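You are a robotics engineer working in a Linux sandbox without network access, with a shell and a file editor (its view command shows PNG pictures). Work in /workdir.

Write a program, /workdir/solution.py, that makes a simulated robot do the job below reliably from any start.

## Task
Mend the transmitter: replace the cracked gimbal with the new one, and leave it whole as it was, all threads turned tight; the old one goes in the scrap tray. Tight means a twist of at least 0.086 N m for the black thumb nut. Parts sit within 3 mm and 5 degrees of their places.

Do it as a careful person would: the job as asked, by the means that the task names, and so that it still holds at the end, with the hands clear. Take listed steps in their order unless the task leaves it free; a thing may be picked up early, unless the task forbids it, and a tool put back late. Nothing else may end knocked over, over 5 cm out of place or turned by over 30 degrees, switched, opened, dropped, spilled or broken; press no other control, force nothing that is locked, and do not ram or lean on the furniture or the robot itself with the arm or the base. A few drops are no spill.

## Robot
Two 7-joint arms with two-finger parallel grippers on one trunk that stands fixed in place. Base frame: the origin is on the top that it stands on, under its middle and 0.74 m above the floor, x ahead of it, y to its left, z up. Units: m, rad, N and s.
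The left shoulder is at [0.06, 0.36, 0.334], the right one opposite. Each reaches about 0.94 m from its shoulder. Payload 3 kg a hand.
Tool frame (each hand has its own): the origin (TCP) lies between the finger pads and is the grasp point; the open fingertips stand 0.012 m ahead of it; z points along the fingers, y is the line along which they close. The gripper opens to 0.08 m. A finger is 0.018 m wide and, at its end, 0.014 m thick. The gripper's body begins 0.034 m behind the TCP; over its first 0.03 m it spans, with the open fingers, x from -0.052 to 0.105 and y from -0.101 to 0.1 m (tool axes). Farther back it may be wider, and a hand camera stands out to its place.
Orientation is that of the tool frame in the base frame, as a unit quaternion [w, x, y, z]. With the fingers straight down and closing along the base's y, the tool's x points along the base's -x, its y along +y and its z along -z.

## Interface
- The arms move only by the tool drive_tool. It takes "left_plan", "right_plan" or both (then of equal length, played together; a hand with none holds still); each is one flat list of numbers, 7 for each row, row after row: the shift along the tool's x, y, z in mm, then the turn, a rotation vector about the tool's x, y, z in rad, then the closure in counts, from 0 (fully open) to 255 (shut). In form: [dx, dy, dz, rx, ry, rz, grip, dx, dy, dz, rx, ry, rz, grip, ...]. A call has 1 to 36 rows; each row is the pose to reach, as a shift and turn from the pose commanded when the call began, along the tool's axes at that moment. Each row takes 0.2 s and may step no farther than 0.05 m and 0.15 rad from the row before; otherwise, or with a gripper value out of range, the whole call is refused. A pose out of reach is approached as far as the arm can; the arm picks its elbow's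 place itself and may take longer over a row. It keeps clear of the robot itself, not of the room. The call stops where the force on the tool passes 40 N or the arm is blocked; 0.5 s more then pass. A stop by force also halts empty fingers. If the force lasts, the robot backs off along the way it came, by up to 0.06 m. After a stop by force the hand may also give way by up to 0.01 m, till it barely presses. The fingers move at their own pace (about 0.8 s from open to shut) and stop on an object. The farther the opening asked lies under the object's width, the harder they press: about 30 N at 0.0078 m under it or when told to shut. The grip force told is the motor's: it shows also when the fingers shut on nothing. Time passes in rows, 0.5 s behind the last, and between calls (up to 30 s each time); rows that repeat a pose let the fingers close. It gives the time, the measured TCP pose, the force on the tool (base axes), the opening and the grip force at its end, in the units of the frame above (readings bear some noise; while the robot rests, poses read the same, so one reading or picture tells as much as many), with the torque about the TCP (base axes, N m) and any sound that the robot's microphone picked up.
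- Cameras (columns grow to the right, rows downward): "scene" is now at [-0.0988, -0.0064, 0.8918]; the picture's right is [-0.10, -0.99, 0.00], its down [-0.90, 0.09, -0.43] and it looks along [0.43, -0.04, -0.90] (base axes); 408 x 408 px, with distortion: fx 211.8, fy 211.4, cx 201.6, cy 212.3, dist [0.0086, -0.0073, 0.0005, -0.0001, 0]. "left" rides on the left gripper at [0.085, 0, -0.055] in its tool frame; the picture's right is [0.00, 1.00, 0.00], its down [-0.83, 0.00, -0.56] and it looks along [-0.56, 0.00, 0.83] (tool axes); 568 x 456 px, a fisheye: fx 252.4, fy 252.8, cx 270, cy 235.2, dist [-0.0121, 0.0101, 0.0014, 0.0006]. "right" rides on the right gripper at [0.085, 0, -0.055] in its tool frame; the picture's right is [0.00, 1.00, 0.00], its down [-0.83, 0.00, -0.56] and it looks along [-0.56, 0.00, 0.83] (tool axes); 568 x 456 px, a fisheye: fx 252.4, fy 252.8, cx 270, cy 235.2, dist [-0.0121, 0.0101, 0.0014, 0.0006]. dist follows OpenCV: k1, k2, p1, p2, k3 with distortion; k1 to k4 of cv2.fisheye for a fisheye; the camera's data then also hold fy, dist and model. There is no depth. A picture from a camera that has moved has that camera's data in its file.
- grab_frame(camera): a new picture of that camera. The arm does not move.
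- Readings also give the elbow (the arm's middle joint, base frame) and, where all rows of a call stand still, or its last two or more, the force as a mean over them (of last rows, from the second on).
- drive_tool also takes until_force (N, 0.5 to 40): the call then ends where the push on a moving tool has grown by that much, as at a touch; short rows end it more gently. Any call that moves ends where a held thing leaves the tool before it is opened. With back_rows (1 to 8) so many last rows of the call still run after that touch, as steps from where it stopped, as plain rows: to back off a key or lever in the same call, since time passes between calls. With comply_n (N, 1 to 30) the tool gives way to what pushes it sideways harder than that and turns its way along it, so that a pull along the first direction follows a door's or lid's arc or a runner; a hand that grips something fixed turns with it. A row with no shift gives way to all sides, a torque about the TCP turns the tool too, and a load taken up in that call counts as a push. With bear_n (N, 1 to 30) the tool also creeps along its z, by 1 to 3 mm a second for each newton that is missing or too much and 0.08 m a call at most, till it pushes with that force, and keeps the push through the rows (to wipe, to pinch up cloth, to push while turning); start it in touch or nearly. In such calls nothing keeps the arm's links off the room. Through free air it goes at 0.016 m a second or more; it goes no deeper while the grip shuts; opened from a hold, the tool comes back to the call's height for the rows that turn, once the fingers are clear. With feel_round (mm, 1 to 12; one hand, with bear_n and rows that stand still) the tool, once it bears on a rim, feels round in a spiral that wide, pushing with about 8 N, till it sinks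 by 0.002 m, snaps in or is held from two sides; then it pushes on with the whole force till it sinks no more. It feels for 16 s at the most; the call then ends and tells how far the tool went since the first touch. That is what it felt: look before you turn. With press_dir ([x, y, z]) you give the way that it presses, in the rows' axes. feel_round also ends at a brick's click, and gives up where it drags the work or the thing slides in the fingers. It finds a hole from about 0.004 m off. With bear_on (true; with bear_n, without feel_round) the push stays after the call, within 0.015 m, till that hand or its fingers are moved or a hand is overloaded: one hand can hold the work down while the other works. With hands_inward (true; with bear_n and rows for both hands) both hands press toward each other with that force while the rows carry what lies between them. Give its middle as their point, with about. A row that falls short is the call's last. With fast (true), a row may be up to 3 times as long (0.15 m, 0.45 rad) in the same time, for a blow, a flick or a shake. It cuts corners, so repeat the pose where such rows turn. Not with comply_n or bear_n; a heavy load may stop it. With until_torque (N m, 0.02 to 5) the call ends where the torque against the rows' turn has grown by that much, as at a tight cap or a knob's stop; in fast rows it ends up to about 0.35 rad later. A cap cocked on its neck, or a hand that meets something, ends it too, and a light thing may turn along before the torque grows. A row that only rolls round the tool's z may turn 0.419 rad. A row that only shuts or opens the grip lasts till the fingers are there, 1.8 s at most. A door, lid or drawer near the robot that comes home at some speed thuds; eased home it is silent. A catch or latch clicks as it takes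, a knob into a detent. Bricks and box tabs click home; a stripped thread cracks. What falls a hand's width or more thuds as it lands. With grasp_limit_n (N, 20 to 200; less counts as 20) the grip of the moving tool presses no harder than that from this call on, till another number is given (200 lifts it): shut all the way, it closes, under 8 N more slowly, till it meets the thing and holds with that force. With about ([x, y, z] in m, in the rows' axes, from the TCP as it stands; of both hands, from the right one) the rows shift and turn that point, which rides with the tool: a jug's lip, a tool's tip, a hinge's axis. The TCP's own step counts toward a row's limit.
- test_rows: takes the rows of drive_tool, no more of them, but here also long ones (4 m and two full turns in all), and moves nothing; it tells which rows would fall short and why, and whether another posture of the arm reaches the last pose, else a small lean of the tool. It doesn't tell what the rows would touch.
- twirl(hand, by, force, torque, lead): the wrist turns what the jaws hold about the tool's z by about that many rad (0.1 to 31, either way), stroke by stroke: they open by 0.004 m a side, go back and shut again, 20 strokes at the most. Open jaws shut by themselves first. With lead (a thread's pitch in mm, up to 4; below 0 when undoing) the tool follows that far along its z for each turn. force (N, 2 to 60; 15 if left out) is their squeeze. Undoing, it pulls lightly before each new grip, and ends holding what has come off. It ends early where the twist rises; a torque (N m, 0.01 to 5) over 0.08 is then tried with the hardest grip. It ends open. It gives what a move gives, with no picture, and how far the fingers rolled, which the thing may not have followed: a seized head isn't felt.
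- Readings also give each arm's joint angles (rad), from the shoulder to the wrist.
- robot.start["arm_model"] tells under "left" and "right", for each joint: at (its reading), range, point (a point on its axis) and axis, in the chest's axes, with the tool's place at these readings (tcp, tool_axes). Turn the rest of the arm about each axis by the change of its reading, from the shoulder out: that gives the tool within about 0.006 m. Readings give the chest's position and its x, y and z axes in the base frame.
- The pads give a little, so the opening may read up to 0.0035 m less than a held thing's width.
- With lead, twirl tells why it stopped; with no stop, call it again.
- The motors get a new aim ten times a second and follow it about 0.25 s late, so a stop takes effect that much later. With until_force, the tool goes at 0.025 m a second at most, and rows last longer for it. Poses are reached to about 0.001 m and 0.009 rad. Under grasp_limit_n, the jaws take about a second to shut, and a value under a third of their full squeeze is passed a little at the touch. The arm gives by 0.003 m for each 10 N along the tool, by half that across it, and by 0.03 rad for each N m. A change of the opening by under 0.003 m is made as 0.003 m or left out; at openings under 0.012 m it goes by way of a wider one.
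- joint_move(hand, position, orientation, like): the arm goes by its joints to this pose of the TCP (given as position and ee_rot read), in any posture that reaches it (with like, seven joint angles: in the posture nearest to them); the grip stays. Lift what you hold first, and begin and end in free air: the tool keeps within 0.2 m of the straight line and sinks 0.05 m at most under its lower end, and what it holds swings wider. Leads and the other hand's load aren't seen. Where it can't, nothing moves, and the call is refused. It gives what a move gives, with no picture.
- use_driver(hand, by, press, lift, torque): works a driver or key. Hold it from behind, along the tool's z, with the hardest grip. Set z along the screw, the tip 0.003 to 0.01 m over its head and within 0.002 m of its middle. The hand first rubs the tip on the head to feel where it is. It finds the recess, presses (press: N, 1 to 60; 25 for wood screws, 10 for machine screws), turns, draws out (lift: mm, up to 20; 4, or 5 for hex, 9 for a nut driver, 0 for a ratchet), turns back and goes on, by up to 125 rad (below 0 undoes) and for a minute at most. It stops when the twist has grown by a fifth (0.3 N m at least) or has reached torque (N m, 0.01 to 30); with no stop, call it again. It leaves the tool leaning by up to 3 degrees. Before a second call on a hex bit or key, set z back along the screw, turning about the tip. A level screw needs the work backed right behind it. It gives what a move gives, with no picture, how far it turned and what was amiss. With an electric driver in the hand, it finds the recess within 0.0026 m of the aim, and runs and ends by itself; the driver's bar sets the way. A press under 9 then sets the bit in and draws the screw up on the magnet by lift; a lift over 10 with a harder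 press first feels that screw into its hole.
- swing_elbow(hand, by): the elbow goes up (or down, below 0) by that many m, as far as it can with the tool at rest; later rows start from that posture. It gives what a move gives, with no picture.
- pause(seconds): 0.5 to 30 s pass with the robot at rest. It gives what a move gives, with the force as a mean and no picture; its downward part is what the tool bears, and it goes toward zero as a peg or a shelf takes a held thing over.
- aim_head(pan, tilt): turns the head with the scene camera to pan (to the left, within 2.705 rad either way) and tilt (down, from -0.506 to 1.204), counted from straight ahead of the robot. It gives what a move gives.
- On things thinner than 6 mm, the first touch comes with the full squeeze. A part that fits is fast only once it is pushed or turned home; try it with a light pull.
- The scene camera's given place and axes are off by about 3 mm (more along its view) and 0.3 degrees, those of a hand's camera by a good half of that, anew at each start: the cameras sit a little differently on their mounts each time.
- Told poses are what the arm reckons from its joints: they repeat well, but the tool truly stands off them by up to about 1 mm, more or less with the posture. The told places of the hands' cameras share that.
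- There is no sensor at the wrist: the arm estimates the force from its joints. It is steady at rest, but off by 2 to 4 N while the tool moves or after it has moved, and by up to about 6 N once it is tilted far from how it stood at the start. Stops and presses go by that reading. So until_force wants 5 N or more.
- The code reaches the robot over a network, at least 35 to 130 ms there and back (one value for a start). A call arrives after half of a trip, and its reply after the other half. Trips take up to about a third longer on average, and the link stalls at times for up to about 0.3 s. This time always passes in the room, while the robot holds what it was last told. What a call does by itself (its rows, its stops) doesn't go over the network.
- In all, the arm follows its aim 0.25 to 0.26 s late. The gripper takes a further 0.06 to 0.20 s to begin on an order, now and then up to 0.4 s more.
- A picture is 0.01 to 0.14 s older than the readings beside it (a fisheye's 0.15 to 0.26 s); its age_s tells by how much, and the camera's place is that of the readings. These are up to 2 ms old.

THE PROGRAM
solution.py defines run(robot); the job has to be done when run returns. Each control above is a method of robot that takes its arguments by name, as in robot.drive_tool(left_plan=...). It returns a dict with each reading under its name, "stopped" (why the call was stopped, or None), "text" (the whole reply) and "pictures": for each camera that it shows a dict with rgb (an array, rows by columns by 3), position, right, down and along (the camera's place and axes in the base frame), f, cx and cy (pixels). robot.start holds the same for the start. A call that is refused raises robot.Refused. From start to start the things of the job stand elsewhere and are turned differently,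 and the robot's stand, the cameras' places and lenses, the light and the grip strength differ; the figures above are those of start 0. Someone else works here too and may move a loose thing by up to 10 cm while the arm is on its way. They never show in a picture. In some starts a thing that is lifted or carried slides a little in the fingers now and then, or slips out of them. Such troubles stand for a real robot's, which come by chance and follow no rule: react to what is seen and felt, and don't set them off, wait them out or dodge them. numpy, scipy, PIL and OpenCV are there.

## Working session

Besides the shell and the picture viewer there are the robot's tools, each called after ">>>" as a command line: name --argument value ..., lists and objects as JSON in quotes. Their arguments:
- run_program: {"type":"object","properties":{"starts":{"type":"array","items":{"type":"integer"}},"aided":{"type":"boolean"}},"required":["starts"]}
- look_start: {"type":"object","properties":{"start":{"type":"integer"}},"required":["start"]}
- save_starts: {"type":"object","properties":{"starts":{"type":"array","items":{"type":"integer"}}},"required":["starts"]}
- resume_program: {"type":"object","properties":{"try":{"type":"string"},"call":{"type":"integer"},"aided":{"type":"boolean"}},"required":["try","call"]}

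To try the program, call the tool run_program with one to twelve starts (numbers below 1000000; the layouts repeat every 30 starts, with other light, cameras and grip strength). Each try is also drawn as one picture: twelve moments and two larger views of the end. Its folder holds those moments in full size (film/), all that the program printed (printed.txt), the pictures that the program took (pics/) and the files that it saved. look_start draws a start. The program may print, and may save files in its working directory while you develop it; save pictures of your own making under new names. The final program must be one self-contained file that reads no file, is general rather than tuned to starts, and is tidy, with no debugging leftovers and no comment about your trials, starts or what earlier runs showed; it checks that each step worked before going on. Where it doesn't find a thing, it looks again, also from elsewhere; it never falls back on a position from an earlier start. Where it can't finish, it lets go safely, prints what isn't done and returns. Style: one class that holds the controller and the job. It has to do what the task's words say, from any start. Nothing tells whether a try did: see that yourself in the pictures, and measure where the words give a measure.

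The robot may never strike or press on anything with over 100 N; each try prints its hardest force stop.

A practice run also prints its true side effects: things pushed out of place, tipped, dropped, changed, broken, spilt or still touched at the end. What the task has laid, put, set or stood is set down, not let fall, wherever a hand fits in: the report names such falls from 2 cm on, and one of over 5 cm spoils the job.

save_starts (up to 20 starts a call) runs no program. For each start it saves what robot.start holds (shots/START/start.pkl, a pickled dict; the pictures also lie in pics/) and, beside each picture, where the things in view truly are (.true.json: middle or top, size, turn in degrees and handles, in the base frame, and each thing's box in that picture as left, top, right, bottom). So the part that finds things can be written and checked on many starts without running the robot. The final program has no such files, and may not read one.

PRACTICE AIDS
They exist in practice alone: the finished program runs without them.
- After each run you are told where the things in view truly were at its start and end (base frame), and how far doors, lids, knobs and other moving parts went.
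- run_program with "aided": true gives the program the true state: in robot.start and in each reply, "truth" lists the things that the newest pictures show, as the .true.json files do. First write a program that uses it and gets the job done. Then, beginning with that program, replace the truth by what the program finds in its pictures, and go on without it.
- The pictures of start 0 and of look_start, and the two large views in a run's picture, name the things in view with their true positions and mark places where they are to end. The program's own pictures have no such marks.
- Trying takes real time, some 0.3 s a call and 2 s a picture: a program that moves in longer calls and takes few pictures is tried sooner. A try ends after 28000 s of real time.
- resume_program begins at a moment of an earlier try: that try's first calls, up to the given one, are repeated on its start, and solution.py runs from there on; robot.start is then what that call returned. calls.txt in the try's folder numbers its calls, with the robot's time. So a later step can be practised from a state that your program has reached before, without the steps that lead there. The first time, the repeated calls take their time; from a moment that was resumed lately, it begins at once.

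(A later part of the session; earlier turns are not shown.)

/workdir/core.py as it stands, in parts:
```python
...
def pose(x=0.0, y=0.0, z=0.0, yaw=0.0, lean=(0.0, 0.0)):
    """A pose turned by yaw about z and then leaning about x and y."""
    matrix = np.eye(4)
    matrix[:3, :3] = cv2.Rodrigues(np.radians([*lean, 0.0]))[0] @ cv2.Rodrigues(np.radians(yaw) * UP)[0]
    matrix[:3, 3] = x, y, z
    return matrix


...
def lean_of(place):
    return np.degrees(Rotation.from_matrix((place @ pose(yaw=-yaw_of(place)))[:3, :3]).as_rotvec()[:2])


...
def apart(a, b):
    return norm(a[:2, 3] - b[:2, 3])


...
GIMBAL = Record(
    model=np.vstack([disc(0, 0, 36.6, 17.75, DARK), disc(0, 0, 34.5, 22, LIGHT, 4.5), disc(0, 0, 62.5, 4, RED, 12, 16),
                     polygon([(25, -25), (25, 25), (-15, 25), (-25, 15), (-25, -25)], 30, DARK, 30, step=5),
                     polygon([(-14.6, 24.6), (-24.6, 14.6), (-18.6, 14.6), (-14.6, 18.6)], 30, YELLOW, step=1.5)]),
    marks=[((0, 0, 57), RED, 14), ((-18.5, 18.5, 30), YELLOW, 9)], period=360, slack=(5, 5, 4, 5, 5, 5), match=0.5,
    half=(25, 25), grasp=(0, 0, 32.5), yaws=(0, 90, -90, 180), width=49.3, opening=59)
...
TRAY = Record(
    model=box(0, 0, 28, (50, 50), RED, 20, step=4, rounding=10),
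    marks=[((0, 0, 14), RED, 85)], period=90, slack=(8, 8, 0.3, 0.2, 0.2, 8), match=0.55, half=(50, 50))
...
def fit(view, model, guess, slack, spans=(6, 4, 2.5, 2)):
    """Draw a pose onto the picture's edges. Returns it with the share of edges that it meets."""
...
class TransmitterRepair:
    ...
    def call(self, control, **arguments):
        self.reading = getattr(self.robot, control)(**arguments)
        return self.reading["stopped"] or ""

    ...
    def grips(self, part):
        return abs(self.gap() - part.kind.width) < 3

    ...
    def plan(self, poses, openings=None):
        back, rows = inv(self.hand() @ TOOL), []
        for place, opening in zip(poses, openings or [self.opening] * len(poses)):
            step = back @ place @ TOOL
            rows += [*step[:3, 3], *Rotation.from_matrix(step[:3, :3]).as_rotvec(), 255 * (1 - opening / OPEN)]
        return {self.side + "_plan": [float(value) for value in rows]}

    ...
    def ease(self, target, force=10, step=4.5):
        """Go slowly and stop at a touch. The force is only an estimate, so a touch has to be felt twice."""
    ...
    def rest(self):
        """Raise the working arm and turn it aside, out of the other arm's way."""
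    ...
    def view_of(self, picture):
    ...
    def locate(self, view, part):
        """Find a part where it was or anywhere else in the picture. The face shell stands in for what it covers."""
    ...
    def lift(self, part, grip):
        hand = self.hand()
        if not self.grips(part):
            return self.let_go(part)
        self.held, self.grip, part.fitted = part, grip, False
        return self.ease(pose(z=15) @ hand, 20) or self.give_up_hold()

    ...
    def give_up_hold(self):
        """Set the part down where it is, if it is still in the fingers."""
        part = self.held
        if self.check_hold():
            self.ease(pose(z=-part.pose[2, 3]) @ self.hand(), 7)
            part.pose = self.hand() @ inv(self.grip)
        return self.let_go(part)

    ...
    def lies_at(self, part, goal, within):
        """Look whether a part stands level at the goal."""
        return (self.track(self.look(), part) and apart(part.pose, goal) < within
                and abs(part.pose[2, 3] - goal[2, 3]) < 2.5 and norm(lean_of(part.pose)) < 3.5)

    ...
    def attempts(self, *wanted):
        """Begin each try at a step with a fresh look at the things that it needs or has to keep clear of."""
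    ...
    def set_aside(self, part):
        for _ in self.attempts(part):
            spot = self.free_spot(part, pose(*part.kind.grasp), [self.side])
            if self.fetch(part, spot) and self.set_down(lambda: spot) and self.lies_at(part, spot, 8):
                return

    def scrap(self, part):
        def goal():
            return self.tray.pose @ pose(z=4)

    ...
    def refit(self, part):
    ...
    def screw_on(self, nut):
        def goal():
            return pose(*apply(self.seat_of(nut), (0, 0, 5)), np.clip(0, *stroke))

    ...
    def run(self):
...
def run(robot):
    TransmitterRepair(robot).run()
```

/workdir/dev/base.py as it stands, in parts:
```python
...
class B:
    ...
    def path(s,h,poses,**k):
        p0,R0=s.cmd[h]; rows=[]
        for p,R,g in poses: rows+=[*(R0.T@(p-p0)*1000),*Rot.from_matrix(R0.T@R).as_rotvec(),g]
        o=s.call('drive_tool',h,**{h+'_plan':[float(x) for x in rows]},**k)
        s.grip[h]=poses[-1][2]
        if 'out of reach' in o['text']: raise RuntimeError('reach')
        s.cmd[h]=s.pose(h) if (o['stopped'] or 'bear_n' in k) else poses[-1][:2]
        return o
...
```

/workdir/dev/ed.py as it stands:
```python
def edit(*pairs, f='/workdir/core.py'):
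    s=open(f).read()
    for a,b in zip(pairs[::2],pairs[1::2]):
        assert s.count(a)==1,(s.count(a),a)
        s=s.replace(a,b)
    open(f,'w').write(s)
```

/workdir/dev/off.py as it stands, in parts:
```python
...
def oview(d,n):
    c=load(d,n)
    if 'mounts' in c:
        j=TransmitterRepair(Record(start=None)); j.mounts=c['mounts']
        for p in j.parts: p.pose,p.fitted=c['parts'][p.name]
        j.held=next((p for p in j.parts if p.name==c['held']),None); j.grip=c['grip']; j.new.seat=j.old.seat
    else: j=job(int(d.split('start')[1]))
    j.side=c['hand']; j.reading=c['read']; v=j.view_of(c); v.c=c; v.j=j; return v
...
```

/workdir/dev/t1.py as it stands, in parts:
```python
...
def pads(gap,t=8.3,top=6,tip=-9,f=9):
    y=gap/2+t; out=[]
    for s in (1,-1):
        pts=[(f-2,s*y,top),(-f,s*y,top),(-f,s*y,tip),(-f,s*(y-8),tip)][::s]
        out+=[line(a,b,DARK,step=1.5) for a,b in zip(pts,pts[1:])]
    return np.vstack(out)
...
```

```bash
cd /workdir/dev && cat > e20.py <<'EOF'
from ed import edit
edit(
'''    def lift(self, part, grip):
        hand = self.hand()
''','''    def lift(self, part, grip):
        """Lift a part on which the jaws have shut. Returns whether it came along."""
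''',
'return self.ease(pose(z=15) @ hand, 20) or self.give_up_hold()',
'return (self.ease(pose(z=15) @ self.hand(), 20) and self.grips(part)) or self.give_up_hold()',
'''TOOL = np.diag([-1.0, 1.0, -1.0, 1.0])
MOUNT = pose(-85, 0, 55.4, yaw=90, lean=(0, 145.8))
SHOULDERS = {"left": pose(60, 360), "right": pose(60, -360)}
SIGNS = {"left": 1, "right": -1}
REACH = (300, 770)
OPEN = 80
HOVER, SAFE_HEIGHT, SURVEY_HEIGHT, FREE_HEIGHT = 16, 125, 280, 340
PITCH = 0.8
THREAD_TURN = 2160
TIGHT = 0.19
''','''TOOL = np.diag([-1.0, 1.0, -1.0, 1.0])  # the robot's tool frame in a hand's frame
MOUNT = pose(-85, 0, 55.4, yaw=90, lean=(0, 145.8))  # the camera in a hand's frame
SHOULDERS = {"left": pose(60, 360), "right": pose(60, -360)}
SIGNS = {"left": 1, "right": -1}
REACH = (300, 770)  # distances from the shoulder at which an arm works with ease
FIRST_LOOK = np.array([290.0, 60.0])  # where the search begins, in front of the trunk
OPEN = 80
HOVER, SAFE_HEIGHT, SURVEY_HEIGHT, FREE_HEIGHT = 16, 125, 280, 340
BOARD_THICKNESS = 10
PITCH = 0.8
THREAD_TURN = 2160  # takes a nut from the tip of its stud to its seat
TIGHT = 0.19  # N m; leaves a margin over the 0.086 asked for, as the arm only estimates the twist
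''',
'np.array([290.0, 60.0]) if self.case.pose is None','FIRST_LOOK if self.case.pose is None',
'return self.case.pose[2, 3] - 10','return self.case.pose[2, 3] - BOARD_THICKNESS',
'board = 10 if','board = BOARD_THICKNESS if',
'''        for self.side in ("left", "right"):
            self.view_of(self.robot.start["pictures"][self.side])
''','''        """Place both cameras on their hands, find the things and tell the cracked gimbal from the good one."""
        for side in ("left", "right"):
            self.side = side
            self.view_of(self.robot.start["pictures"][side])
''',
'''    def view_of(self, picture):
''','''    def view_of(self, picture):
        """A hand camera's picture with what the hand hides. The first one places the camera by the finger pads."""
''',
'''"""A picture with the arm at rest. The first one places the camera on the hand by the finger pads."""''','''"""A new picture, taken once the arm is at rest."""''',
'''    def set_aside(self, part):
''','''    def set_aside(self, part):
        """Put a part on a free spot of the board."""
''',
'''    def scrap(self, part):
''','''    def scrap(self, part):
        """See to it that a part stands in the scrap tray."""
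''',
'''        for _ in self.attempts(part):
            if not part.fitted and self.lies_at(part, goal(), 28):
                return
''','''        for _ in self.attempts(self.tray, part):
            if apart(part.pose, goal()) < 28 and norm(lean_of(part.pose)) < 8:
                return
''',
'''    def refit(self, part):
''','''    def refit(self, part):
        """Put a part in its seat and look whether it sits there."""
''',
'''    def screw_on(self, nut):
''','''    def screw_on(self, nut):
        """Put a nut on its stud and turn it tight. One that doesn't end tight on its seat comes off for another try."""
''',
'''    def run(self):
''','''    def run(self):
        """Do the steps in order, tell what is left undone, and end with the hands clear."""
''',
'''for nut in self.nuts)]
        try:''','''for nut in self.nuts),
                 ("see that the cracked gimbal is still in the scrap tray", self.scrap, self.old)]
        try:''',
'''    def plan(self, poses, openings=None):
''','''    def plan(self, poses, openings=None):
        """The working arm's rows for these hand poses and gaps between the jaws."""
''',
'''    def call(self, control, **arguments):
''','''    def call(self, control, **arguments):
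        """Use a control and keep its readings. Returns why it was stopped, if it was."""
''')
EOF
python e20.py && awk 'length>120' ../core.py
cat > t27.py <<'EOF'
# last survey of each run: is the old gimbal accepted in the tray
from off import *
import re,sys,os
for d in sorted(glob.glob('../runs/019_*')+glob.glob('../runs/018_*')):
    d=os.path.basename(d); last=None; ins=False
    for l in open(f'../runs/{d}/log.txt'):
        if '> survey' in l: ins=True
        m=re.search(r'PIC (\d+)',l)
        if m and ins: ins=False; last=int(m.group(1))
    v=oview(d,last); j=v.j
    r=[j.locate(v,p) for p in (j.case,j.tray,j.old)]
    print(d,r,'%.1f %.1f'%(apart(j.old.pose,j.tray.pose),norm(lean_of(j.old.pose))),'q %.2f %.2f'%(fit(v,TRAY.model,j.tray.pose,TRAY.slack)[1],fit(v,GIMBAL.model,j.old.pose,GIMBAL.slack)[1]))
EOF
python t27.py
```

```text
018_start15 [True, True, True] 4.0 0.5 q 0.80 0.78
018_start20 [True, True, True] 4.0 0.6 q 0.81 0.81
018_start21 [True, True, True] 3.4 0.5 q 0.79 0.77
018_start23 [True, True, True] 2.2 0.7 q 0.97 0.74
018_start25 [True, True, True] 2.7 0.5 q 0.82 0.86
018_start26 [True, True, True] 2.6 0.7 q 0.83 0.79
018_start27 [True, True, True] 3.5 0.3 q 0.90 0.75
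018_start29 [True, True, True] 292.9 0.7 q 0.98 0.55
018_start33 [True, True, True] 2.6 0.7 q 0.87 0.86
018_start38 [True, True, True] 3.4 0.5 q 0.81 0.80
018_start4 [True, True, True] 3.4 0.6 q 0.99 0.79
018_start58 [True, True, True] 291.4 1.2 q 0.92 0.57
019_start29 [True, True, True] 3.3 0.8 q 1.00 0.82
019_start30 [True, True, True] 1.6 1.1 q 0.80 0.78
019_start31 [True, True, True] 3.1 1.3 q 0.86 0.72
019_start32 [True, True, True] 2.8 0.9 q 0.86 0.68
019_start37 [True, True, True] 2.5 1.0 q 0.88 0.71
019_start39 [True, True, True] 2.8 0.8 q 0.99 0.80
019_start40 [True, True, True] 2.9 0.6 q 0.82 0.82
019_start43 [True, True, True] 4.1 0.9 q 0.85 0.82
019_start49 [True, True, True] 2.4 1.1 q 0.81 0.80
019_start58 [True, True, True] 2.8 1.0 q 0.96 0.83
019_start65 [True, True, True] 2.0 0.6 q 0.85 0.84
019_start66 [True, True, True] 3.1 0.9 q 1.00 0.84
```

```bash
cd /workdir && cp core.py dev/core_020.py && cp core.py solution.py && python -c "import solution"
```

```text
(no output)
```

>>> run_program --starts '[101,102,104,106,107,108,112,114,118,123,124,128]'

```text
start 101: the program ran to its end; ended at 732 s after 397 calls; force stops 0; side effects: none; picture: runs/020_start101/film.png
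truly, at the start (base frame, m): new gimbal middle [0.208, -0.108, 0.042], turned -4.0 degrees; right gimbal middle [0.278, 0.034, 0.048], turned -90.0 degrees; gimbal clamp middle [0.278, 0.08, 0.053], turned -90.0 degrees; white face shell middle [0.27, 0.08, 0.05], turned -90.0 degrees; black thumb nut middle [0.226, 0.146, 0.058], turned -90.0 degrees; black thumb nut middle [0.226, 0.014, 0.058], turned -90.0 degrees; cracked gimbal middle [0.278, 0.126, 0.048], turned -90.0 degrees; scrap tray top [0.336, -0.16, 0.014], turned 90.0 degrees; transmitter leaflet middle [0.581, 0.1, 0.133], turned -98.0 degrees; scrap tray middle [0.336, -0.16, 0.024], turned -90.0 degrees; orange fuse middle [0.397, 0.495, 0.02], turned -90.0 degrees; green repair board middle [0.315, 0.08, 0.01], turned -90.0 degrees; blue pack lid middle [0.327, 0.485, 0.017], turned -90.0 degrees
truly, at the end (base frame, m): new gimbal middle [0.277, 0.127, 0.048], turned -90.0 degrees; right gimbal middle [0.277, 0.035, 0.048], turned -90.0 degrees; gimbal clamp middle [0.277, 0.081, 0.053], turned -90.0 degrees; white face shell middle [0.268, 0.082, 0.05], turned -90.0 degrees; black thumb nut middle [0.225, 0.147, 0.058], turned 84.0 degrees; black thumb nut middle [0.225, 0.015, 0.058], turned 84.0 degrees; cracked gimbal middle [0.336, -0.161, 0.046], turned -90.0 degrees; scrap tray top [0.336, -0.16, 0.014], turned 90.0 degrees; battery pack leaflet middle [0.554, 0.67, 0.133], turned -90.0 degrees; orange fuse middle [0.397, 0.495, 0.02], turned -90.0 degrees; gold thumb nut middle [0.392, 0.608, 0.006], turned -90.0 degrees; blue pack lid middle [0.327, 0.485, 0.017], turned -90.0 degrees; gold thumb nut middle [0.342, 0.608, 0.006], turned -90.0 degrees; copper bus plate middle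 [0.36, 0.677, 0.006], turned -90.0 degrees; cell holder middle [0.26, 0.67, 0.055], turned -90.0 degrees; grey cell spacer middle [0.24, 0.485, 0.01], turned -90.0 degrees
The transmitter is mended and the cracked gimbal is in the scrap tray.

start 102: the program ran to its end; ended at 706 s after 396 calls; force stops 0; side effects: none; picture: runs/020_start102/film.png
truly, at the start (base frame, m): new gimbal middle [0.237, -0.121, 0.042], turned -134.0 degrees; right gimbal middle [0.278, 0.034, 0.048], turned -90.0 degrees; gimbal clamp middle [0.278, 0.08, 0.053], turned -90.0 degrees; white face shell middle [0.27, 0.08, 0.05], turned -90.0 degrees; black thumb nut middle [0.226, 0.146, 0.058], turned -90.0 degrees; black thumb nut middle [0.226, 0.014, 0.058], turned -90.0 degrees; cracked gimbal middle [0.278, 0.126, 0.048], turned -90.0 degrees; scrap tray top [0.336, -0.16, 0.014], turned 90.0 degrees; transmitter leaflet middle [0.594, -0.008, 0.133], turned -95.0 degrees; scrap tray middle [0.336, -0.16, 0.024], turned -90.0 degrees; orange fuse middle [0.397, 0.495, 0.02], turned -90.0 degrees; blue pack lid middle [0.327, 0.485, 0.017], turned -90.0 degrees; green repair board middle [0.315, 0.08, 0.01], turned -90.0 degrees; transmitter lower shell middle [0.284, 0.08, 0.036], turned -90.0 degrees; grey cell spacer middle [0.24, 0.485, 0.01], turned -90.0 degrees; gold thumb nut middle [0.392, 0.608, 0.006], turned -90.0 degrees
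truly, at the end (base frame, m): new gimbal middle [0.278, 0.125, 0.048], turned -91.0 degrees; right gimbal middle [0.277, 0.034, 0.048], turned -91.0 degrees; gimbal clamp middle [0.277, 0.079, 0.053], turned -91.0 degrees; white face shell middle [0.27, 0.08, 0.05], turned -91.0 degrees; black thumb nut middle [0.227, 0.146, 0.058], turned 82.0 degrees; black thumb nut middle [0.225, 0.014, 0.058], turned 82.0 degrees; cracked gimbal middle [0.336, -0.161, 0.046], turned -90.0 degrees; scrap tray top [0.336, -0.16, 0.014], turned 90.0 degrees; battery pack leaflet middle [0.554, 0.67, 0.133], turned -90.0 degrees; orange fuse middle [0.397, 0.495, 0.02], turned -90.0 degrees; gold thumb nut middle [0.392, 0.608, 0.006], turned -90.0 degrees; blue pack lid middle [0.327, 0.485, 0.017], turned -90.0 degrees; gold thumb nut middle [0.342, 0.608, 0.006], turned -90.0 degrees; copper bus plate middle [0.36, 0.677, 0.006], turned -90.0 degrees; cell holder middle [0.26, 0.67, 0.055], turned -90.0 degrees; grey cell spacer middle [0.24, 0.485, 0.01], turned -90.0 degrees
The transmitter is mended and the cracked gimbal is in the scrap tray.

start 104: the program ran to its end; ended at 792 s after 449 calls; force stops 0; side effects: none; picture: runs/020_start104/film.png
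truly, at the start (base frame, m): new gimbal middle [0.231, -0.116, 0.042], turned 101.0 degrees; right gimbal middle [0.278, 0.034, 0.048], turned -90.0 degrees; gimbal clamp middle [0.278, 0.08, 0.053], turned -90.0 degrees; white face shell middle [0.27, 0.08, 0.05], turned -90.0 degrees; black thumb nut middle [0.226, 0.146, 0.058], turned -90.0 degrees; black thumb nut middle [0.226, 0.014, 0.058], turned -90.0 degrees; cracked gimbal middle [0.278, 0.126, 0.048], turned -90.0 degrees; scrap tray top [0.336, -0.16, 0.014], turned 90.0 degrees; transmitter leaflet middle [0.603, 0.055, 0.133], turned -92.0 degrees; scrap tray middle [0.336, -0.16, 0.024], turned -90.0 degrees; orange fuse middle [0.397, 0.495, 0.02], turned -90.0 degrees; blue pack lid middle [0.327, 0.485, 0.017], turned -90.0 degrees; green repair board middle [0.315, 0.08, 0.01], turned -90.0 degrees; transmitter lower shell middle [0.284, 0.08, 0.036], turned -90.0 degrees; grey cell spacer middle [0.24, 0.485, 0.01], turned -90.0 degrees
truly, at the end (base frame, m): new gimbal middle [0.276, 0.125, 0.048], turned -90.0 degrees; right gimbal middle [0.277, 0.033, 0.048], turned -90.0 degrees; gimbal clamp middle [0.276, 0.079, 0.053], turned -90.0 degrees; white face shell middle [0.268, 0.08, 0.05], turned -90.0 degrees; black thumb nut middle [0.225, 0.145, 0.058], turned 86.0 degrees; black thumb nut middle [0.225, 0.013, 0.058], turned 85.0 degrees; cracked gimbal middle [0.336, -0.161, 0.046], turned -90.0 degrees; scrap tray top [0.336, -0.16, 0.014], turned 90.0 degrees; battery pack leaflet middle [0.554, 0.67, 0.133], turned -90.0 degrees; orange fuse middle [0.397, 0.495, 0.02], turned -90.0 degrees; gold thumb nut middle [0.392, 0.608, 0.006], turned -90.0 degrees; blue pack lid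 middle [0.327, 0.485, 0.017], turned -90.0 degrees; gold thumb nut middle [0.342, 0.608, 0.006], turned -90.0 degrees; copper bus plate middle [0.36, 0.677, 0.006], turned -90.0 degrees; cell holder middle [0.26, 0.67, 0.055], turned -90.0 degrees; grey cell spacer middle [0.24, 0.485, 0.01], turned -90.0 degrees
The transmitter is mended and the cracked gimbal is in the scrap tray.

start 106: the program ran to its end; ended at 697 s after 383 calls; force stops 0; side effects: none; picture: runs/020_start106/film.png
truly, at the start (base frame, m): new gimbal middle [0.22, -0.06, 0.042], turned -42.0 degrees; right gimbal middle [0.278, 0.084, 0.048], turned -90.0 degrees; gimbal clamp middle [0.278, 0.13, 0.053], turned -90.0 degrees; white face shell middle [0.27, 0.13, 0.05], turned -90.0 degrees; black thumb nut middle [0.226, 0.196, 0.058], turned -90.0 degrees; black thumb nut middle [0.226, 0.064, 0.058], turned -90.0 degrees; cracked gimbal middle [0.278, 0.176, 0.048], turned -90.0 degrees; scrap tray top [0.336, -0.11, 0.014], turned 90.0 degrees; transmitter leaflet middle [0.591, 0.076, 0.133], turned -85.0 degrees; orange fuse middle [0.397, 0.545, 0.02], turned -90.0 degrees; blue pack lid middle [0.327, 0.535, 0.017], turned -90.0 degrees; battery pack leaflet middle [0.553, 0.72, 0.133], turned -90.0 degrees; gold thumb nut middle [0.392, 0.658, 0.006], turned -90.0 degrees; gold thumb nut middle [0.342, 0.658, 0.006], turned -90.0 degrees; grey cell spacer middle [0.24, 0.535, 0.01], turned -90.0 degrees; scrap tray middle [0.336, -0.11, 0.024], turned -90.0 degrees
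truly, at the end (base frame, m): new gimbal middle [0.277, 0.177, 0.048], turned -90.0 degrees; right gimbal middle [0.277, 0.084, 0.048], turned -90.0 degrees; gimbal clamp middle [0.276, 0.131, 0.053], turned -90.0 degrees; white face shell middle [0.269, 0.131, 0.05], turned -90.0 degrees; black thumb nut middle [0.225, 0.196, 0.058], turned 85.0 degrees; black thumb nut middle [0.225, 0.064, 0.058], turned 84.0 degrees; cracked gimbal middle [0.336, -0.111, 0.046], turned -90.0 degrees; scrap tray top [0.336, -0.11, 0.014], turned 90.0 degrees; orange fuse middle [0.397, 0.545, 0.02], turned -90.0 degrees; battery pack leaflet middle [0.553, 0.72, 0.133], turned -90.0 degrees; blue pack lid middle [0.327, 0.535, 0.017], turned -90.0 degrees; gold thumb nut middle [0.392, 0.658, 0.006], turned -90.0 degrees; gold thumb nut middle [0.342, 0.658, 0.006], turned -90.0 degrees; grey cell spacer middle [0.24, 0.535, 0.01], turned -90.0 degrees; copper bus plate middle [0.36, 0.727, 0.006], turned -90.0 degrees; orange t-shirt middle [0.183, -0.622, 0.04], its own corners (two of the hem, then the upper outer ends) [[0.193, -0.504, 0.002], [0.202, -0.633, 0.002], [0.08, -0.521, 0.002], [0.254, -0.549, 0.001]], the middle of its top edge [0.16, -0.756, 0.005], 13% lying open
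The transmitter is mended and the cracked gimbal is in the scrap tray.

start 107: the program ran to its end; ended at 705 s after 381 calls; force stops 0; side effects: none; picture: runs/020_start107/film.png
truly, at the start (base frame, m): new gimbal middle [0.212, -0.09, 0.042], turned 21.0 degrees; right gimbal middle [0.278, 0.034, 0.048], turned -90.0 degrees; gimbal clamp middle [0.278, 0.08, 0.053], turned -90.0 degrees; white face shell middle [0.27, 0.08, 0.05], turned -90.0 degrees; black thumb nut middle [0.226, 0.146, 0.058], turned -90.0 degrees; black thumb nut middle [0.226, 0.014, 0.058], turned -90.0 degrees; cracked gimbal middle [0.278, 0.126, 0.048], turned -90.0 degrees; scrap tray top [0.336, -0.16, 0.014], turned 90.0 degrees; transmitter leaflet middle [0.587, 0.091, 0.133], turned -89.0 degrees; orange fuse middle [0.397, 0.495, 0.02], turned -90.0 degrees; scrap tray middle [0.336, -0.16, 0.024], turned -90.0 degrees; green repair board middle [0.315, 0.08, 0.01], turned -90.0 degrees; blue pack lid middle [0.327, 0.485, 0.017], turned -90.0 degrees; transmitter lower shell middle [0.284, 0.08, 0.036], turned -90.0 degrees
truly, at the end (base frame, m): new gimbal middle [0.278, 0.126, 0.048], turned -90.0 degrees; right gimbal middle [0.277, 0.034, 0.048], turned -90.0 degrees; gimbal clamp middle [0.278, 0.081, 0.053], turned -90.0 degrees; white face shell middle [0.269, 0.08, 0.05], turned -90.0 degrees; black thumb nut middle [0.226, 0.146, 0.058], turned 83.0 degrees; black thumb nut middle [0.225, 0.014, 0.058], turned 85.0 degrees; cracked gimbal middle [0.336, -0.16, 0.046], turned -90.0 degrees; scrap tray top [0.336, -0.16, 0.014], turned 90.0 degrees; battery pack leaflet middle [0.554, 0.67, 0.133], turned -90.0 degrees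; orange fuse middle [0.397, 0.495, 0.02], turned -90.0 degrees; gold thumb nut middle [0.392, 0.608, 0.006], turned -90.0 degrees; blue pack lid middle [0.327, 0.485, 0.017], turned -90.0 degrees; gold thumb nut middle [0.342, 0.608, 0.006], turned -90.0 degrees; copper bus plate middle [0.36, 0.677, 0.006], turned -90.0 degrees; cell holder middle [0.26, 0.67, 0.055], turned -90.0 degrees; grey cell spacer middle [0.24, 0.485, 0.01], turned -90.0 degrees
The transmitter is mended and the cracked gimbal is in the scrap tray.

start 108: the program ran to its end; ended at 753 s after 418 calls; force stops 0; side effects: none; picture: runs/020_start108/film.png
truly, at the start (base frame, m): new gimbal middle [0.201, -0.142, 0.042], turned 90.0 degrees; right gimbal middle [0.278, 0.034, 0.048], turned -90.0 degrees; white face shell middle [0.27, 0.08, 0.05], turned -90.0 degrees; black thumb nut middle [0.226, 0.146, 0.058], turned -90.0 degrees; black thumb nut middle [0.226, 0.014, 0.058], turned -90.0 degrees; cracked gimbal middle [0.278, 0.126, 0.048], turned -90.0 degrees; scrap tray top [0.336, -0.16, 0.014], turned 90.0 degrees; transmitter leaflet middle [0.572, 0.154, 0.133], turned -91.0 degrees; orange fuse middle [0.397, 0.495, 0.02], turned -90.0 degrees; scrap tray middle [0.336, -0.16, 0.024], turned -90.0 degrees; blue pack lid middle [0.327, 0.485, 0.017], turned -90.0 degrees; green repair board middle [0.315, 0.08, 0.01], turned -90.0 degrees; battery pack leaflet middle [0.554, 0.67, 0.133], turned -90.0 degrees; gold thumb nut middle [0.392, 0.608, 0.006], turned -90.0 degrees; transmitter lower shell middle [0.284, 0.08, 0.036], turned -90.0 degrees; grey cell spacer middle [0.24, 0.485, 0.01], turned -90.0 degrees
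truly, at the end (base frame, m): new gimbal middle [0.277, 0.126, 0.048], turned -90.0 degrees; right gimbal middle [0.277, 0.034, 0.048], turned -90.0 degrees; gimbal clamp middle [0.277, 0.079, 0.053], turned -90.0 degrees; white face shell middle [0.269, 0.08, 0.05], turned -90.0 degrees; black thumb nut middle [0.225, 0.146, 0.058], turned 82.0 degrees; black thumb nut middle [0.225, 0.014, 0.058], turned 84.0 degrees; cracked gimbal middle [0.336, -0.161, 0.046], turned -90.0 degrees; scrap tray top [0.336, -0.16, 0.014], turned 90.0 degrees; battery pack leaflet middle [0.554, 0.67, 0.133], turned -90.0 degrees; orange fuse middle [0.397, 0.495, 0.02], turned -90.0 degrees; gold thumb nut middle [0.392, 0.608, 0.006], turned -90.0 degrees; blue pack lid middle [0.327, 0.485, 0.017], turned -90.0 degrees; gold thumb nut middle [0.342, 0.608, 0.006], turned -90.0 degrees; copper bus plate middle [0.36, 0.677, 0.006], turned -90.0 degrees; cell holder middle [0.26, 0.67, 0.055], turned -90.0 degrees; grey cell spacer middle [0.24, 0.485, 0.01], turned -90.0 degrees
The transmitter is mended and the cracked gimbal is in the scrap tray.

start 112: the program ran to its end; ended at 710 s after 398 calls; force stops 0; side effects: none; picture: runs/020_start112/film.png
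truly, at the start (base frame, m): new gimbal middle [0.176, -0.1, 0.039], turned 137.0 degrees; right gimbal middle [0.278, 0.034, 0.048], turned -90.0 degrees; gimbal clamp middle [0.278, 0.08, 0.053], turned -90.0 degrees; white face shell middle [0.27, 0.08, 0.05], turned -90.0 degrees; black thumb nut middle [0.226, 0.146, 0.058], turned -90.0 degrees; black thumb nut middle [0.226, 0.014, 0.058], turned -90.0 degrees; cracked gimbal middle [0.278, 0.126, 0.048], turned -90.0 degrees; scrap tray top [0.336, -0.16, 0.014], turned 90.0 degrees; transmitter leaflet middle [0.583, 0.13, 0.133], turned -95.0 degrees; scrap tray middle [0.336, -0.16, 0.024], turned -90.0 degrees; orange fuse middle [0.397, 0.495, 0.02], turned -90.0 degrees; blue pack lid middle [0.327, 0.485, 0.017], turned -90.0 degrees; battery pack leaflet middle [0.554, 0.67, 0.133], turned -90.0 degrees
truly, at the end (base frame, m): new gimbal middle [0.277, 0.127, 0.048], turned -91.0 degrees; right gimbal middle [0.277, 0.035, 0.048], turned -90.0 degrees; gimbal clamp middle [0.277, 0.081, 0.053], turned -91.0 degrees; white face shell middle [0.269, 0.082, 0.05], turned -90.0 degrees; black thumb nut middle [0.225, 0.147, 0.058], turned 85.0 degrees; black thumb nut middle [0.225, 0.015, 0.058], turned 84.0 degrees; cracked gimbal middle [0.336, -0.161, 0.046], turned -90.0 degrees; scrap tray top [0.336, -0.16, 0.014], turned 90.0 degrees; battery pack leaflet middle [0.554, 0.67, 0.133], turned -90.0 degrees; orange fuse middle [0.397, 0.495, 0.02], turned -90.0 degrees; gold thumb nut middle [0.392, 0.608, 0.006], turned -90.0 degrees; blue pack lid middle [0.327, 0.485, 0.017], turned -90.0 degrees; gold thumb nut middle [0.342, 0.608, 0.006], turned -90.0 degrees; copper bus plate middle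 [0.36, 0.677, 0.006], turned -90.0 degrees; cell holder middle [0.26, 0.67, 0.055], turned -90.0 degrees; grey cell spacer middle [0.24, 0.485, 0.01], turned -90.0 degrees
The transmitter is mended and the cracked gimbal is in the scrap tray.

start 114: the program ran to its end; ended at 706 s after 395 calls; force stops 0; side effects: none; picture: runs/020_start114/film.png
truly, at the start (base frame, m): new gimbal middle [0.217, -0.183, 0.042], turned 143.0 degrees; right gimbal middle [0.278, -0.016, 0.048], turned -90.0 degrees; gimbal clamp middle [0.278, 0.03, 0.053], turned -90.0 degrees; white face shell middle [0.27, 0.03, 0.05], turned -90.0 degrees; cracked gimbal middle [0.278, 0.076, 0.048], turned -90.0 degrees; scrap tray top [0.336, -0.21, 0.014], turned 90.0 degrees; transmitter leaflet middle [0.579, 0.097, 0.133], turned -83.0 degrees; orange fuse middle [0.397, 0.445, 0.02], turned -90.0 degrees; scrap tray middle [0.336, -0.21, 0.024], turned -90.0 degrees; green repair board middle [0.315, 0.03, 0.01], turned -90.0 degrees; blue pack lid middle [0.327, 0.435, 0.017], turned -90.0 degrees
truly, at the end (base frame, m): new gimbal middle [0.278, 0.075, 0.048], turned -91.0 degrees; right gimbal middle [0.277, -0.016, 0.048], turned -91.0 degrees; gimbal clamp middle [0.277, 0.029, 0.053], turned -91.0 degrees; white face shell middle [0.27, 0.03, 0.05], turned -91.0 degrees; black thumb nut middle [0.226, 0.096, 0.058], turned 84.0 degrees; black thumb nut middle [0.225, -0.036, 0.058], turned 84.0 degrees; cracked gimbal middle [0.336, -0.211, 0.046], turned -90.0 degrees; scrap tray top [0.336, -0.21, 0.014], turned 90.0 degrees; battery pack leaflet middle [0.553, 0.62, 0.133], turned -90.0 degrees; orange fuse middle [0.397, 0.445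, 0.02], turned -90.0 degrees; gold thumb nut middle [0.392, 0.558, 0.006], turned -90.0 degrees; gold thumb nut middle [0.342, 0.558, 0.006], turned -90.0 degrees; copper bus plate middle [0.36, 0.627, 0.006], turned -90.0 degrees; blue pack lid middle [0.327, 0.435, 0.017], turned -90.0 degrees; cell holder middle [0.26, 0.62, 0.055], turned -90.0 degrees; copper bus plate middle [0.36, 0.703, 0.006], turned -90.0 degrees
The transmitter is mended and the cracked gimbal is in the scrap tray.

start 118: the program ran to its end; ended at 776 s after 476 calls; force stops 0; side effects: none; picture: runs/020_start118/film.png
truly, at the start (base frame, m): new gimbal middle [0.224, -0.034, 0.042], turned -127.0 degrees; right gimbal middle [0.278, 0.134, 0.048], turned -90.0 degrees; gimbal clamp middle [0.278, 0.18, 0.053], turned -90.0 degrees; white face shell middle [0.27, 0.18, 0.05], turned -90.0 degrees; black thumb nut middle [0.226, 0.246, 0.058], turned -90.0 degrees; black thumb nut middle [0.226, 0.114, 0.058], turned -90.0 degrees; cracked gimbal middle [0.278, 0.226, 0.048], turned -90.0 degrees; scrap tray top [0.336, -0.06, 0.014], turned 90.0 degrees; orange fuse middle [0.397, 0.595, 0.02], turned -90.0 degrees; blue pack lid middle [0.327, 0.585, 0.017], turned -90.0 degrees; transmitter leaflet middle [0.584, 0.072, 0.133], turned -94.0 degrees; grey cell spacer middle [0.24, 0.585, 0.01], turned -90.0 degrees; gold thumb nut middle [0.392, 0.708, 0.006], turned -90.0 degrees; gold thumb nut middle [0.342, 0.708, 0.006], turned -90.0 degrees; scrap tray middle [0.336, -0.06, 0.024], turned -90.0 degrees; battery pack leaflet middle [0.554, 0.77, 0.133], turned -90.0 degrees
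truly, at the end (base frame, m): new gimbal middle [0.278, 0.227, 0.048], turned -91.0 degrees; right gimbal middle [0.277, 0.135, 0.048], turned -90.0 degrees; gimbal clamp middle [0.277, 0.181, 0.053], turned -91.0 degrees; white face shell middle [0.27, 0.181, 0.05], turned -91.0 degrees; black thumb nut middle [0.226, 0.247, 0.058], turned 75.0 degrees; black thumb nut middle [0.225, 0.115, 0.058], turned 85.0 degrees; cracked gimbal middle [0.337, -0.061, 0.046], turned -90.0 degrees; scrap tray top [0.336, -0.06, 0.014], turned 90.0 degrees; orange fuse middle [0.397, 0.595, 0.02], turned -90.0 degrees; blue pack lid middle [0.327, 0.585, 0.017], turned -90.0 degrees; battery pack leaflet middle [0.554, 0.77, 0.133], turned -90.0 degrees; gold thumb nut middle [0.392, 0.708, 0.006], turned -90.0 degrees; gold thumb nut middle [0.342, 0.708, 0.006], turned -90.0 degrees; orange t-shirt middle [0.183, -0.572, 0.04], its own corners (two of the hem, then the upper outer ends) [[0.193, -0.455, 0.002], [0.202, -0.583, 0.002], [0.079, -0.471, 0.002], [0.254, -0.499, 0.001]], the middle of its top edge [0.159, -0.706, 0.005], 13% lying open; grey cell spacer middle [0.24, 0.585, 0.01], turned -90.0 degrees; copper bus plate middle [0.36, 0.777, 0.006], turned -90.0 degrees
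The transmitter is mended and the cracked gimbal is in the scrap tray.

start 123: the program ran to its end; ended at 698 s after 383 calls; force stops 0; side effects: none; picture: runs/020_start123/film.png
truly, at the start (base frame, m): new gimbal middle [0.181, -0.069, 0.04], turned -126.0 degrees; right gimbal middle [0.278, 0.084, 0.048], turned -90.0 degrees; white face shell middle [0.27, 0.13, 0.05], turned -90.0 degrees; black thumb nut middle [0.226, 0.196, 0.058], turned -90.0 degrees; black thumb nut middle [0.226, 0.064, 0.058], turned -90.0 degrees; cracked gimbal middle [0.278, 0.176, 0.048], turned -90.0 degrees; scrap tray top [0.336, -0.11, 0.014], turned 90.0 degrees; transmitter leaflet middle [0.607, 0.098, 0.133], turned -88.0 degrees; orange fuse middle [0.397, 0.545, 0.02], turned -90.0 degrees; blue pack lid middle [0.327, 0.535, 0.017], turned -90.0 degrees; battery pack leaflet middle [0.553, 0.72, 0.133], turned -90.0 degrees; scrap tray middle [0.336, -0.11, 0.024], turned -90.0 degrees; gold thumb nut middle [0.392, 0.658, 0.006], turned -90.0 degrees; gold thumb nut middle [0.342, 0.658, 0.006], turned -90.0 degrees; grey cell spacer middle [0.24, 0.535, 0.01], turned -90.0 degrees; copper bus plate middle [0.36, 0.727, 0.006], turned -90.0 degrees
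truly, at the end (base frame, m): new gimbal middle [0.276, 0.176, 0.048], turned -90.0 degrees; right gimbal middle [0.276, 0.084, 0.048], turned -90.0 degrees; white face shell middle [0.268, 0.129, 0.05], turned -90.0 degrees; black thumb nut middle [0.225, 0.195, 0.058], turned 83.0 degrees; black thumb nut middle [0.225, 0.063, 0.058], turned 84.0 degrees; cracked gimbal middle [0.337, -0.112, 0.046], turned -90.0 degrees; scrap tray top [0.336, -0.11, 0.014], turned 90.0 degrees; orange fuse middle [0.397, 0.545, 0.02], turned -90.0 degrees; battery pack leaflet middle [0.553, 0.72, 0.133], turned -90.0 degrees; blue pack lid middle [0.327, 0.535, 0.017], turned -90.0 degrees; gold thumb nut middle [0.392, 0.658, 0.006], turned -90.0 degrees; gold thumb nut middle [0.342, 0.658, 0.006], turned -90.0 degrees; grey cell spacer middle [0.24, 0.535, 0.01], turned -90.0 degrees; copper bus plate middle [0.36, 0.727, 0.006], turned -90.0 degrees; orange t-shirt middle [0.183, -0.622, 0.04], its own corners (two of the hem, then the upper outer ends) [[0.193, -0.504, 0.002], [0.202, -0.633, 0.002], [0.08, -0.521, 0.002], [0.254, -0.549, 0.001]], the middle of its top edge [0.16, -0.756, 0.005], 13% lying open; cell holder middle [0.26, 0.72, 0.055], turned -90.0 degrees
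The transmitter is mended and the cracked gimbal is in the scrap tray.

start 124: the program ran to its end; ended at 721 s after 399 calls; force stops 0; side effects: none; picture: runs/020_start124/film.png
truly, at the start (base frame, m): new gimbal middle [0.197, -0.135, 0.042], turned 142.0 degrees; right gimbal middle [0.278, -0.016, 0.048], turned -90.0 degrees; gimbal clamp middle [0.278, 0.03, 0.053], turned -90.0 degrees; white face shell middle [0.27, 0.03, 0.05], turned -90.0 degrees; black thumb nut middle [0.226, 0.096, 0.058], turned -90.0 degrees; black thumb nut middle [0.226, -0.036, 0.058], turned -90.0 degrees; cracked gimbal middle [0.278, 0.076, 0.048], turned -90.0 degrees; scrap tray top [0.336, -0.21, 0.014], turned 90.0 degrees; scrap tray middle [0.336, -0.21, 0.024], turned -90.0 degrees; transmitter leaflet middle [0.579, 0.041, 0.133], turned -84.0 degrees; green repair board middle [0.315, 0.03, 0.01], turned -90.0 degrees; orange fuse middle [0.397, 0.445, 0.02], turned -90.0 degrees; transmitter lower shell middle [0.284, 0.03, 0.036], turned -90.0 degrees; blue pack lid middle [0.327, 0.435, 0.017], turned -90.0 degrees
truly, at the end (base frame, m): new gimbal middle [0.277, 0.076, 0.048], turned -90.0 degrees; right gimbal middle [0.277, -0.016, 0.048], turned -90.0 degrees; gimbal clamp middle [0.277, 0.03, 0.053], turned -90.0 degrees; white face shell middle [0.269, 0.031, 0.05], turned -90.0 degrees; black thumb nut middle [0.225, 0.096, 0.058], turned 82.0 degrees; black thumb nut middle [0.225, -0.036, 0.058], turned 82.0 degrees; cracked gimbal middle [0.336, -0.211, 0.046], turned -90.0 degrees; scrap tray top [0.336, -0.21, 0.014], turned 90.0 degrees; battery pack leaflet middle [0.554, 0.62, 0.133], turned -90.0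 degrees; orange fuse middle [0.397, 0.445, 0.02], turned -90.0 degrees; gold thumb nut middle [0.392, 0.558, 0.006], turned -90.0 degrees; gold thumb nut middle [0.342, 0.558, 0.006], turned -90.0 degrees; copper bus plate middle [0.36, 0.627, 0.006], turned -90.0 degrees; blue pack lid middle [0.327, 0.435, 0.017], turned -90.0 degrees; cell holder middle [0.26, 0.62, 0.055], turned -90.0 degrees; copper bus plate middle [0.36, 0.703, 0.006], turned -90.0 degrees
The transmitter is mended and the cracked gimbal is in the scrap tray.

start 128: the program ran to its end; ended at 713 s after 396 calls; force stops 0; side effects: none; picture: runs/020_start128/film.png
truly, at the start (base frame, m): new gimbal middle [0.216, -0.177, 0.042], turned 25.0 degrees; right gimbal middle [0.278, 0.034, 0.048], turned -90.0 degrees; gimbal clamp middle [0.278, 0.08, 0.053], turned -90.0 degrees; white face shell middle [0.27, 0.08, 0.05], turned -90.0 degrees; black thumb nut middle [0.226, 0.146, 0.058], turned -90.0 degrees; black thumb nut middle [0.226, 0.014, 0.058], turned -90.0 degrees; cracked gimbal middle [0.278, 0.126, 0.048], turned -90.0 degrees; scrap tray top [0.336, -0.16, 0.014], turned 90.0 degrees; transmitter leaflet middle [0.591, 0.079, 0.133], turned -90.0 degrees; orange fuse middle [0.397, 0.495, 0.02], turned -90.0 degrees; scrap tray middle [0.336, -0.16, 0.024], turned -90.0 degrees; blue pack lid middle [0.327, 0.485, 0.017], turned -90.0 degrees; green repair board middle [0.315, 0.08, 0.01], turned -90.0 degrees; transmitter lower shell middle [0.284, 0.08, 0.036], turned -90.0 degrees; battery pack leaflet middle [0.554, 0.67, 0.133], turned -90.0 degrees; grey cell spacer middle [0.24, 0.485, 0.01], turned -90.0 degrees
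truly, at the end (base frame, m): new gimbal middle [0.277, 0.125, 0.048], turned -90.0 degrees; right gimbal middle [0.277, 0.033, 0.048], turned -90.0 degrees; gimbal clamp middle [0.277, 0.08, 0.053], turned -90.0 degrees; white face shell middle [0.269, 0.08, 0.05], turned -90.0 degrees; black thumb nut middle [0.225, 0.145, 0.058], turned 79.0 degrees; black thumb nut middle [0.225, 0.013, 0.058], turned 84.0 degrees; cracked gimbal middle [0.336, -0.161, 0.046], turned -90.0 degrees; scrap tray top [0.336, -0.16, 0.014], turned 90.0 degrees; battery pack leaflet middle [0.554, 0.67, 0.133], turned -90.0 degrees; orange fuse middle [0.397, 0.495, 0.02], turned -90.0 degrees; gold thumb nut middle [0.392, 0.608, 0.006], turned -90.0 degrees; blue pack lid middle [0.327, 0.485, 0.017], turned -90.0 degrees; gold thumb nut middle [0.342, 0.608, 0.006], turned -90.0 degrees; copper bus plate middle [0.36, 0.677, 0.006], turned -90.0 degrees; cell holder middle [0.26, 0.67, 0.055], turned -90.0 degrees; grey cell spacer middle [0.24, 0.485, 0.01], turned -90.0 degrees
The transmitter is mended and the cracked gimbal is in the scrap tray.
```

```bash
cd /workdir && cmp core.py solution.py && cmp dev/core_020.py solution.py && echo "solution.py unchanged since the batch"; ls runs | tail -14; ls runs/020_start101 runs/020_start101/film | head -30; head -c 900 runs/020_start101/calls.txt; echo; echo ...; grep -h twirl runs/020_start101/calls.txt | cut -c1-300; tail -8 runs/020_start101/calls.txt | cut -c1-200
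```

```text
solution.py unchanged since the batch
019_start65
019_start66
020_start101
020_start102
020_start104
020_start106
020_start107
020_start108
020_start112
020_start114
020_start118
020_start123
020_start124
020_start128
runs/020_start101:
calls.txt
film
film.png
pics
printed.txt
solution.py

runs/020_start101/film:
00_0s.png
01_35s.png
02_55s.png
03_86s.png
04_124s.png
05_165s.png
06_231s.png
07_288s.png
08_404s.png
09_562s.png
10_624s.png
11_732s.png
1 1.0 s drive_tool
2 3.8 s drive_tool
3 5.4 s joint_move
4 7.2 s joint_move
5 9.6 s drive_tool
6 10.7 s pause
7 10.8 s grab_frame
8 12.7 s drive_tool
9 13.8 s pause
10 13.9 s grab_frame
11 16.9 s drive_tool
12 18.0 s pause
13 18.1 s grab_frame
14 19.8 s drive_tool
15 20.9 s pause
16 21.0 s grab_frame
17 21.2 s test_rows
18 21.3 s test_rows
19 23.2 s drive_tool
20 25.2 s drive_tool
21 26.3 s pause
22 26.4 s grab_frame
23 28.5 s drive_tool
24 29.3 s drive_tool
25 34.5 s drive_tool
26 39.7 s drive_tool
27 45.0 s drive_tool
28 50.0 s drive_tool
29 55.4 s drive_tool
30 60.4 s drive_tool
31 65.6 s drive_tool
32 70.7 s drive_tool
33 75.9 s drive_tool
34 81.1 s drive_tool
35 86.1 s drive_tool
36 91.5 s drive_tool
37 96.7 s drive_tool
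38 98.0 s drive_tool
39 99.4 s drive_tool
40 100.5 s pause
41 100.6 s grab_frame
42 104.6 s drive_tool
43 105.7 s pause
44 105.8 s grab_frame
45 106.9 s drive_tool

...
342 592.2 s twirl
386 715.0 s twirl
390 719.1 s grab_frame
391 723.0 s drive_tool
392 725.2 s joint_move
393 726.3 s pause
394 726.4 s grab_frame
395 727.5 s drive_tool
396 731.1 s drive_tool
397 732.1 s joint_move
```

View /workdir/runs/020_start104/film.png

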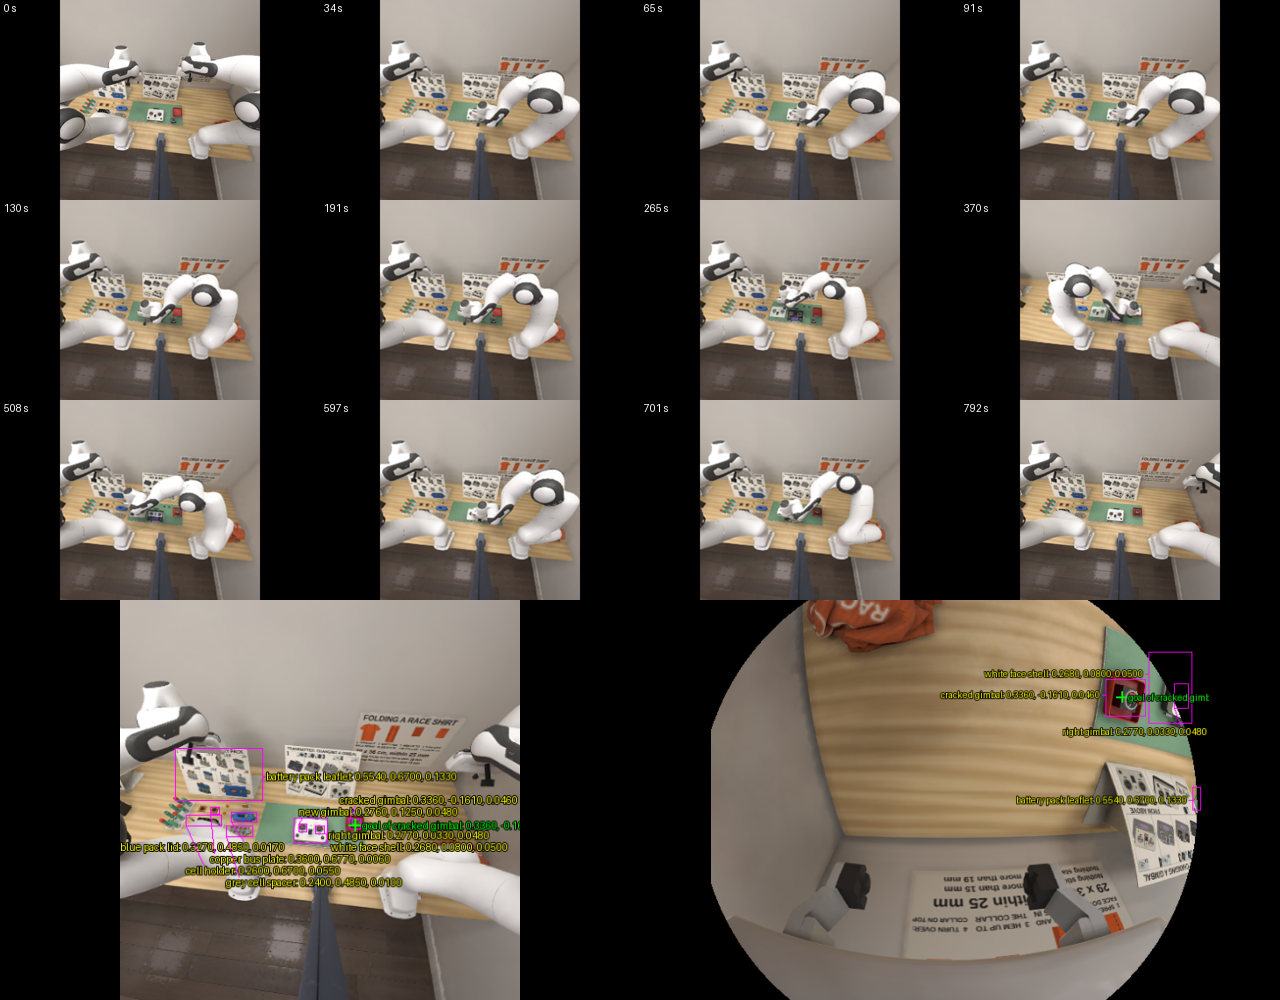

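```bash
cd /workdir && for d in runs/020_*; do echo "$d pics $(grep -c grab_frame $d/calls.txt) twirl $(grep -c twirl $d/calls.txt) joint_move $(grep -c joint_move $d/calls.txt) at $(grep joint_move $d/calls.txt | awk '{printf "%d ",$2}')"; done; awk 'NF>4' runs/020_*/calls.txt | head; ls runs/020_start101/pics | tail -4
cat > dev/t28.py <<'EOF'
import cv2,glob,numpy as np
T=[]
for d in sorted(glob.glob('/workdir/runs/020_*')):
    f=sorted(glob.glob(d+'/pics/*.png'))[-1]
    im=cv2.imread(f)[::-1,::-1]; im=cv2.resize(im[200:440,150:510],(450,300),interpolation=cv2.INTER_CUBIC)
    cv2.putText(im,d.split('start')[1]+' '+f.split('/')[-1],(5,18),0,0.55,(0,255,255),2); T.append(im)
cv2.imwrite('/workdir/dev/ends020.png',np.vstack([np.hstack(T[i:i+3]) for i in range(0,12,3)]))
EOF
python dev/t28.py
```

```text
runs/020_start101 pics 74 twirl 2 joint_move 9 at 5 7 324 331 333 431 433 725 732 
runs/020_start102 pics 73 twirl 2 joint_move 9 at 5 7 312 319 321 411 413 698 705 
runs/020_start104 pics 83 twirl 2 joint_move 10 at 4 5 316 323 325 405 496 498 784 791 
runs/020_start106 pics 72 twirl 2 joint_move 4 at 6 8 320 696 
runs/020_start107 pics 71 twirl 2 joint_move 4 at 5 7 324 705 
runs/020_start108 pics 78 twirl 2 joint_move 8 at 6 7 321 328 330 454 456 752 
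runs/020_start112 pics 73 twirl 2 joint_move 9 at 5 7 214 321 322 416 418 703 709 
runs/020_start114 pics 73 twirl 2 joint_move 9 at 4 6 311 317 319 412 414 700 706 
runs/020_start118 pics 72 twirl 2 joint_move 3 at 6 8 775 
runs/020_start123 pics 72 twirl 2 joint_move 4 at 6 8 319 697 
runs/020_start124 pics 74 twirl 2 joint_move 9 at 4 6 319 325 327 422 424 714 720 
runs/020_start128 pics 73 twirl 2 joint_move 9 at 5 7 313 319 321 421 423 706 713 
442_right.json
442_right.png
446_right.json
446_right.png
```

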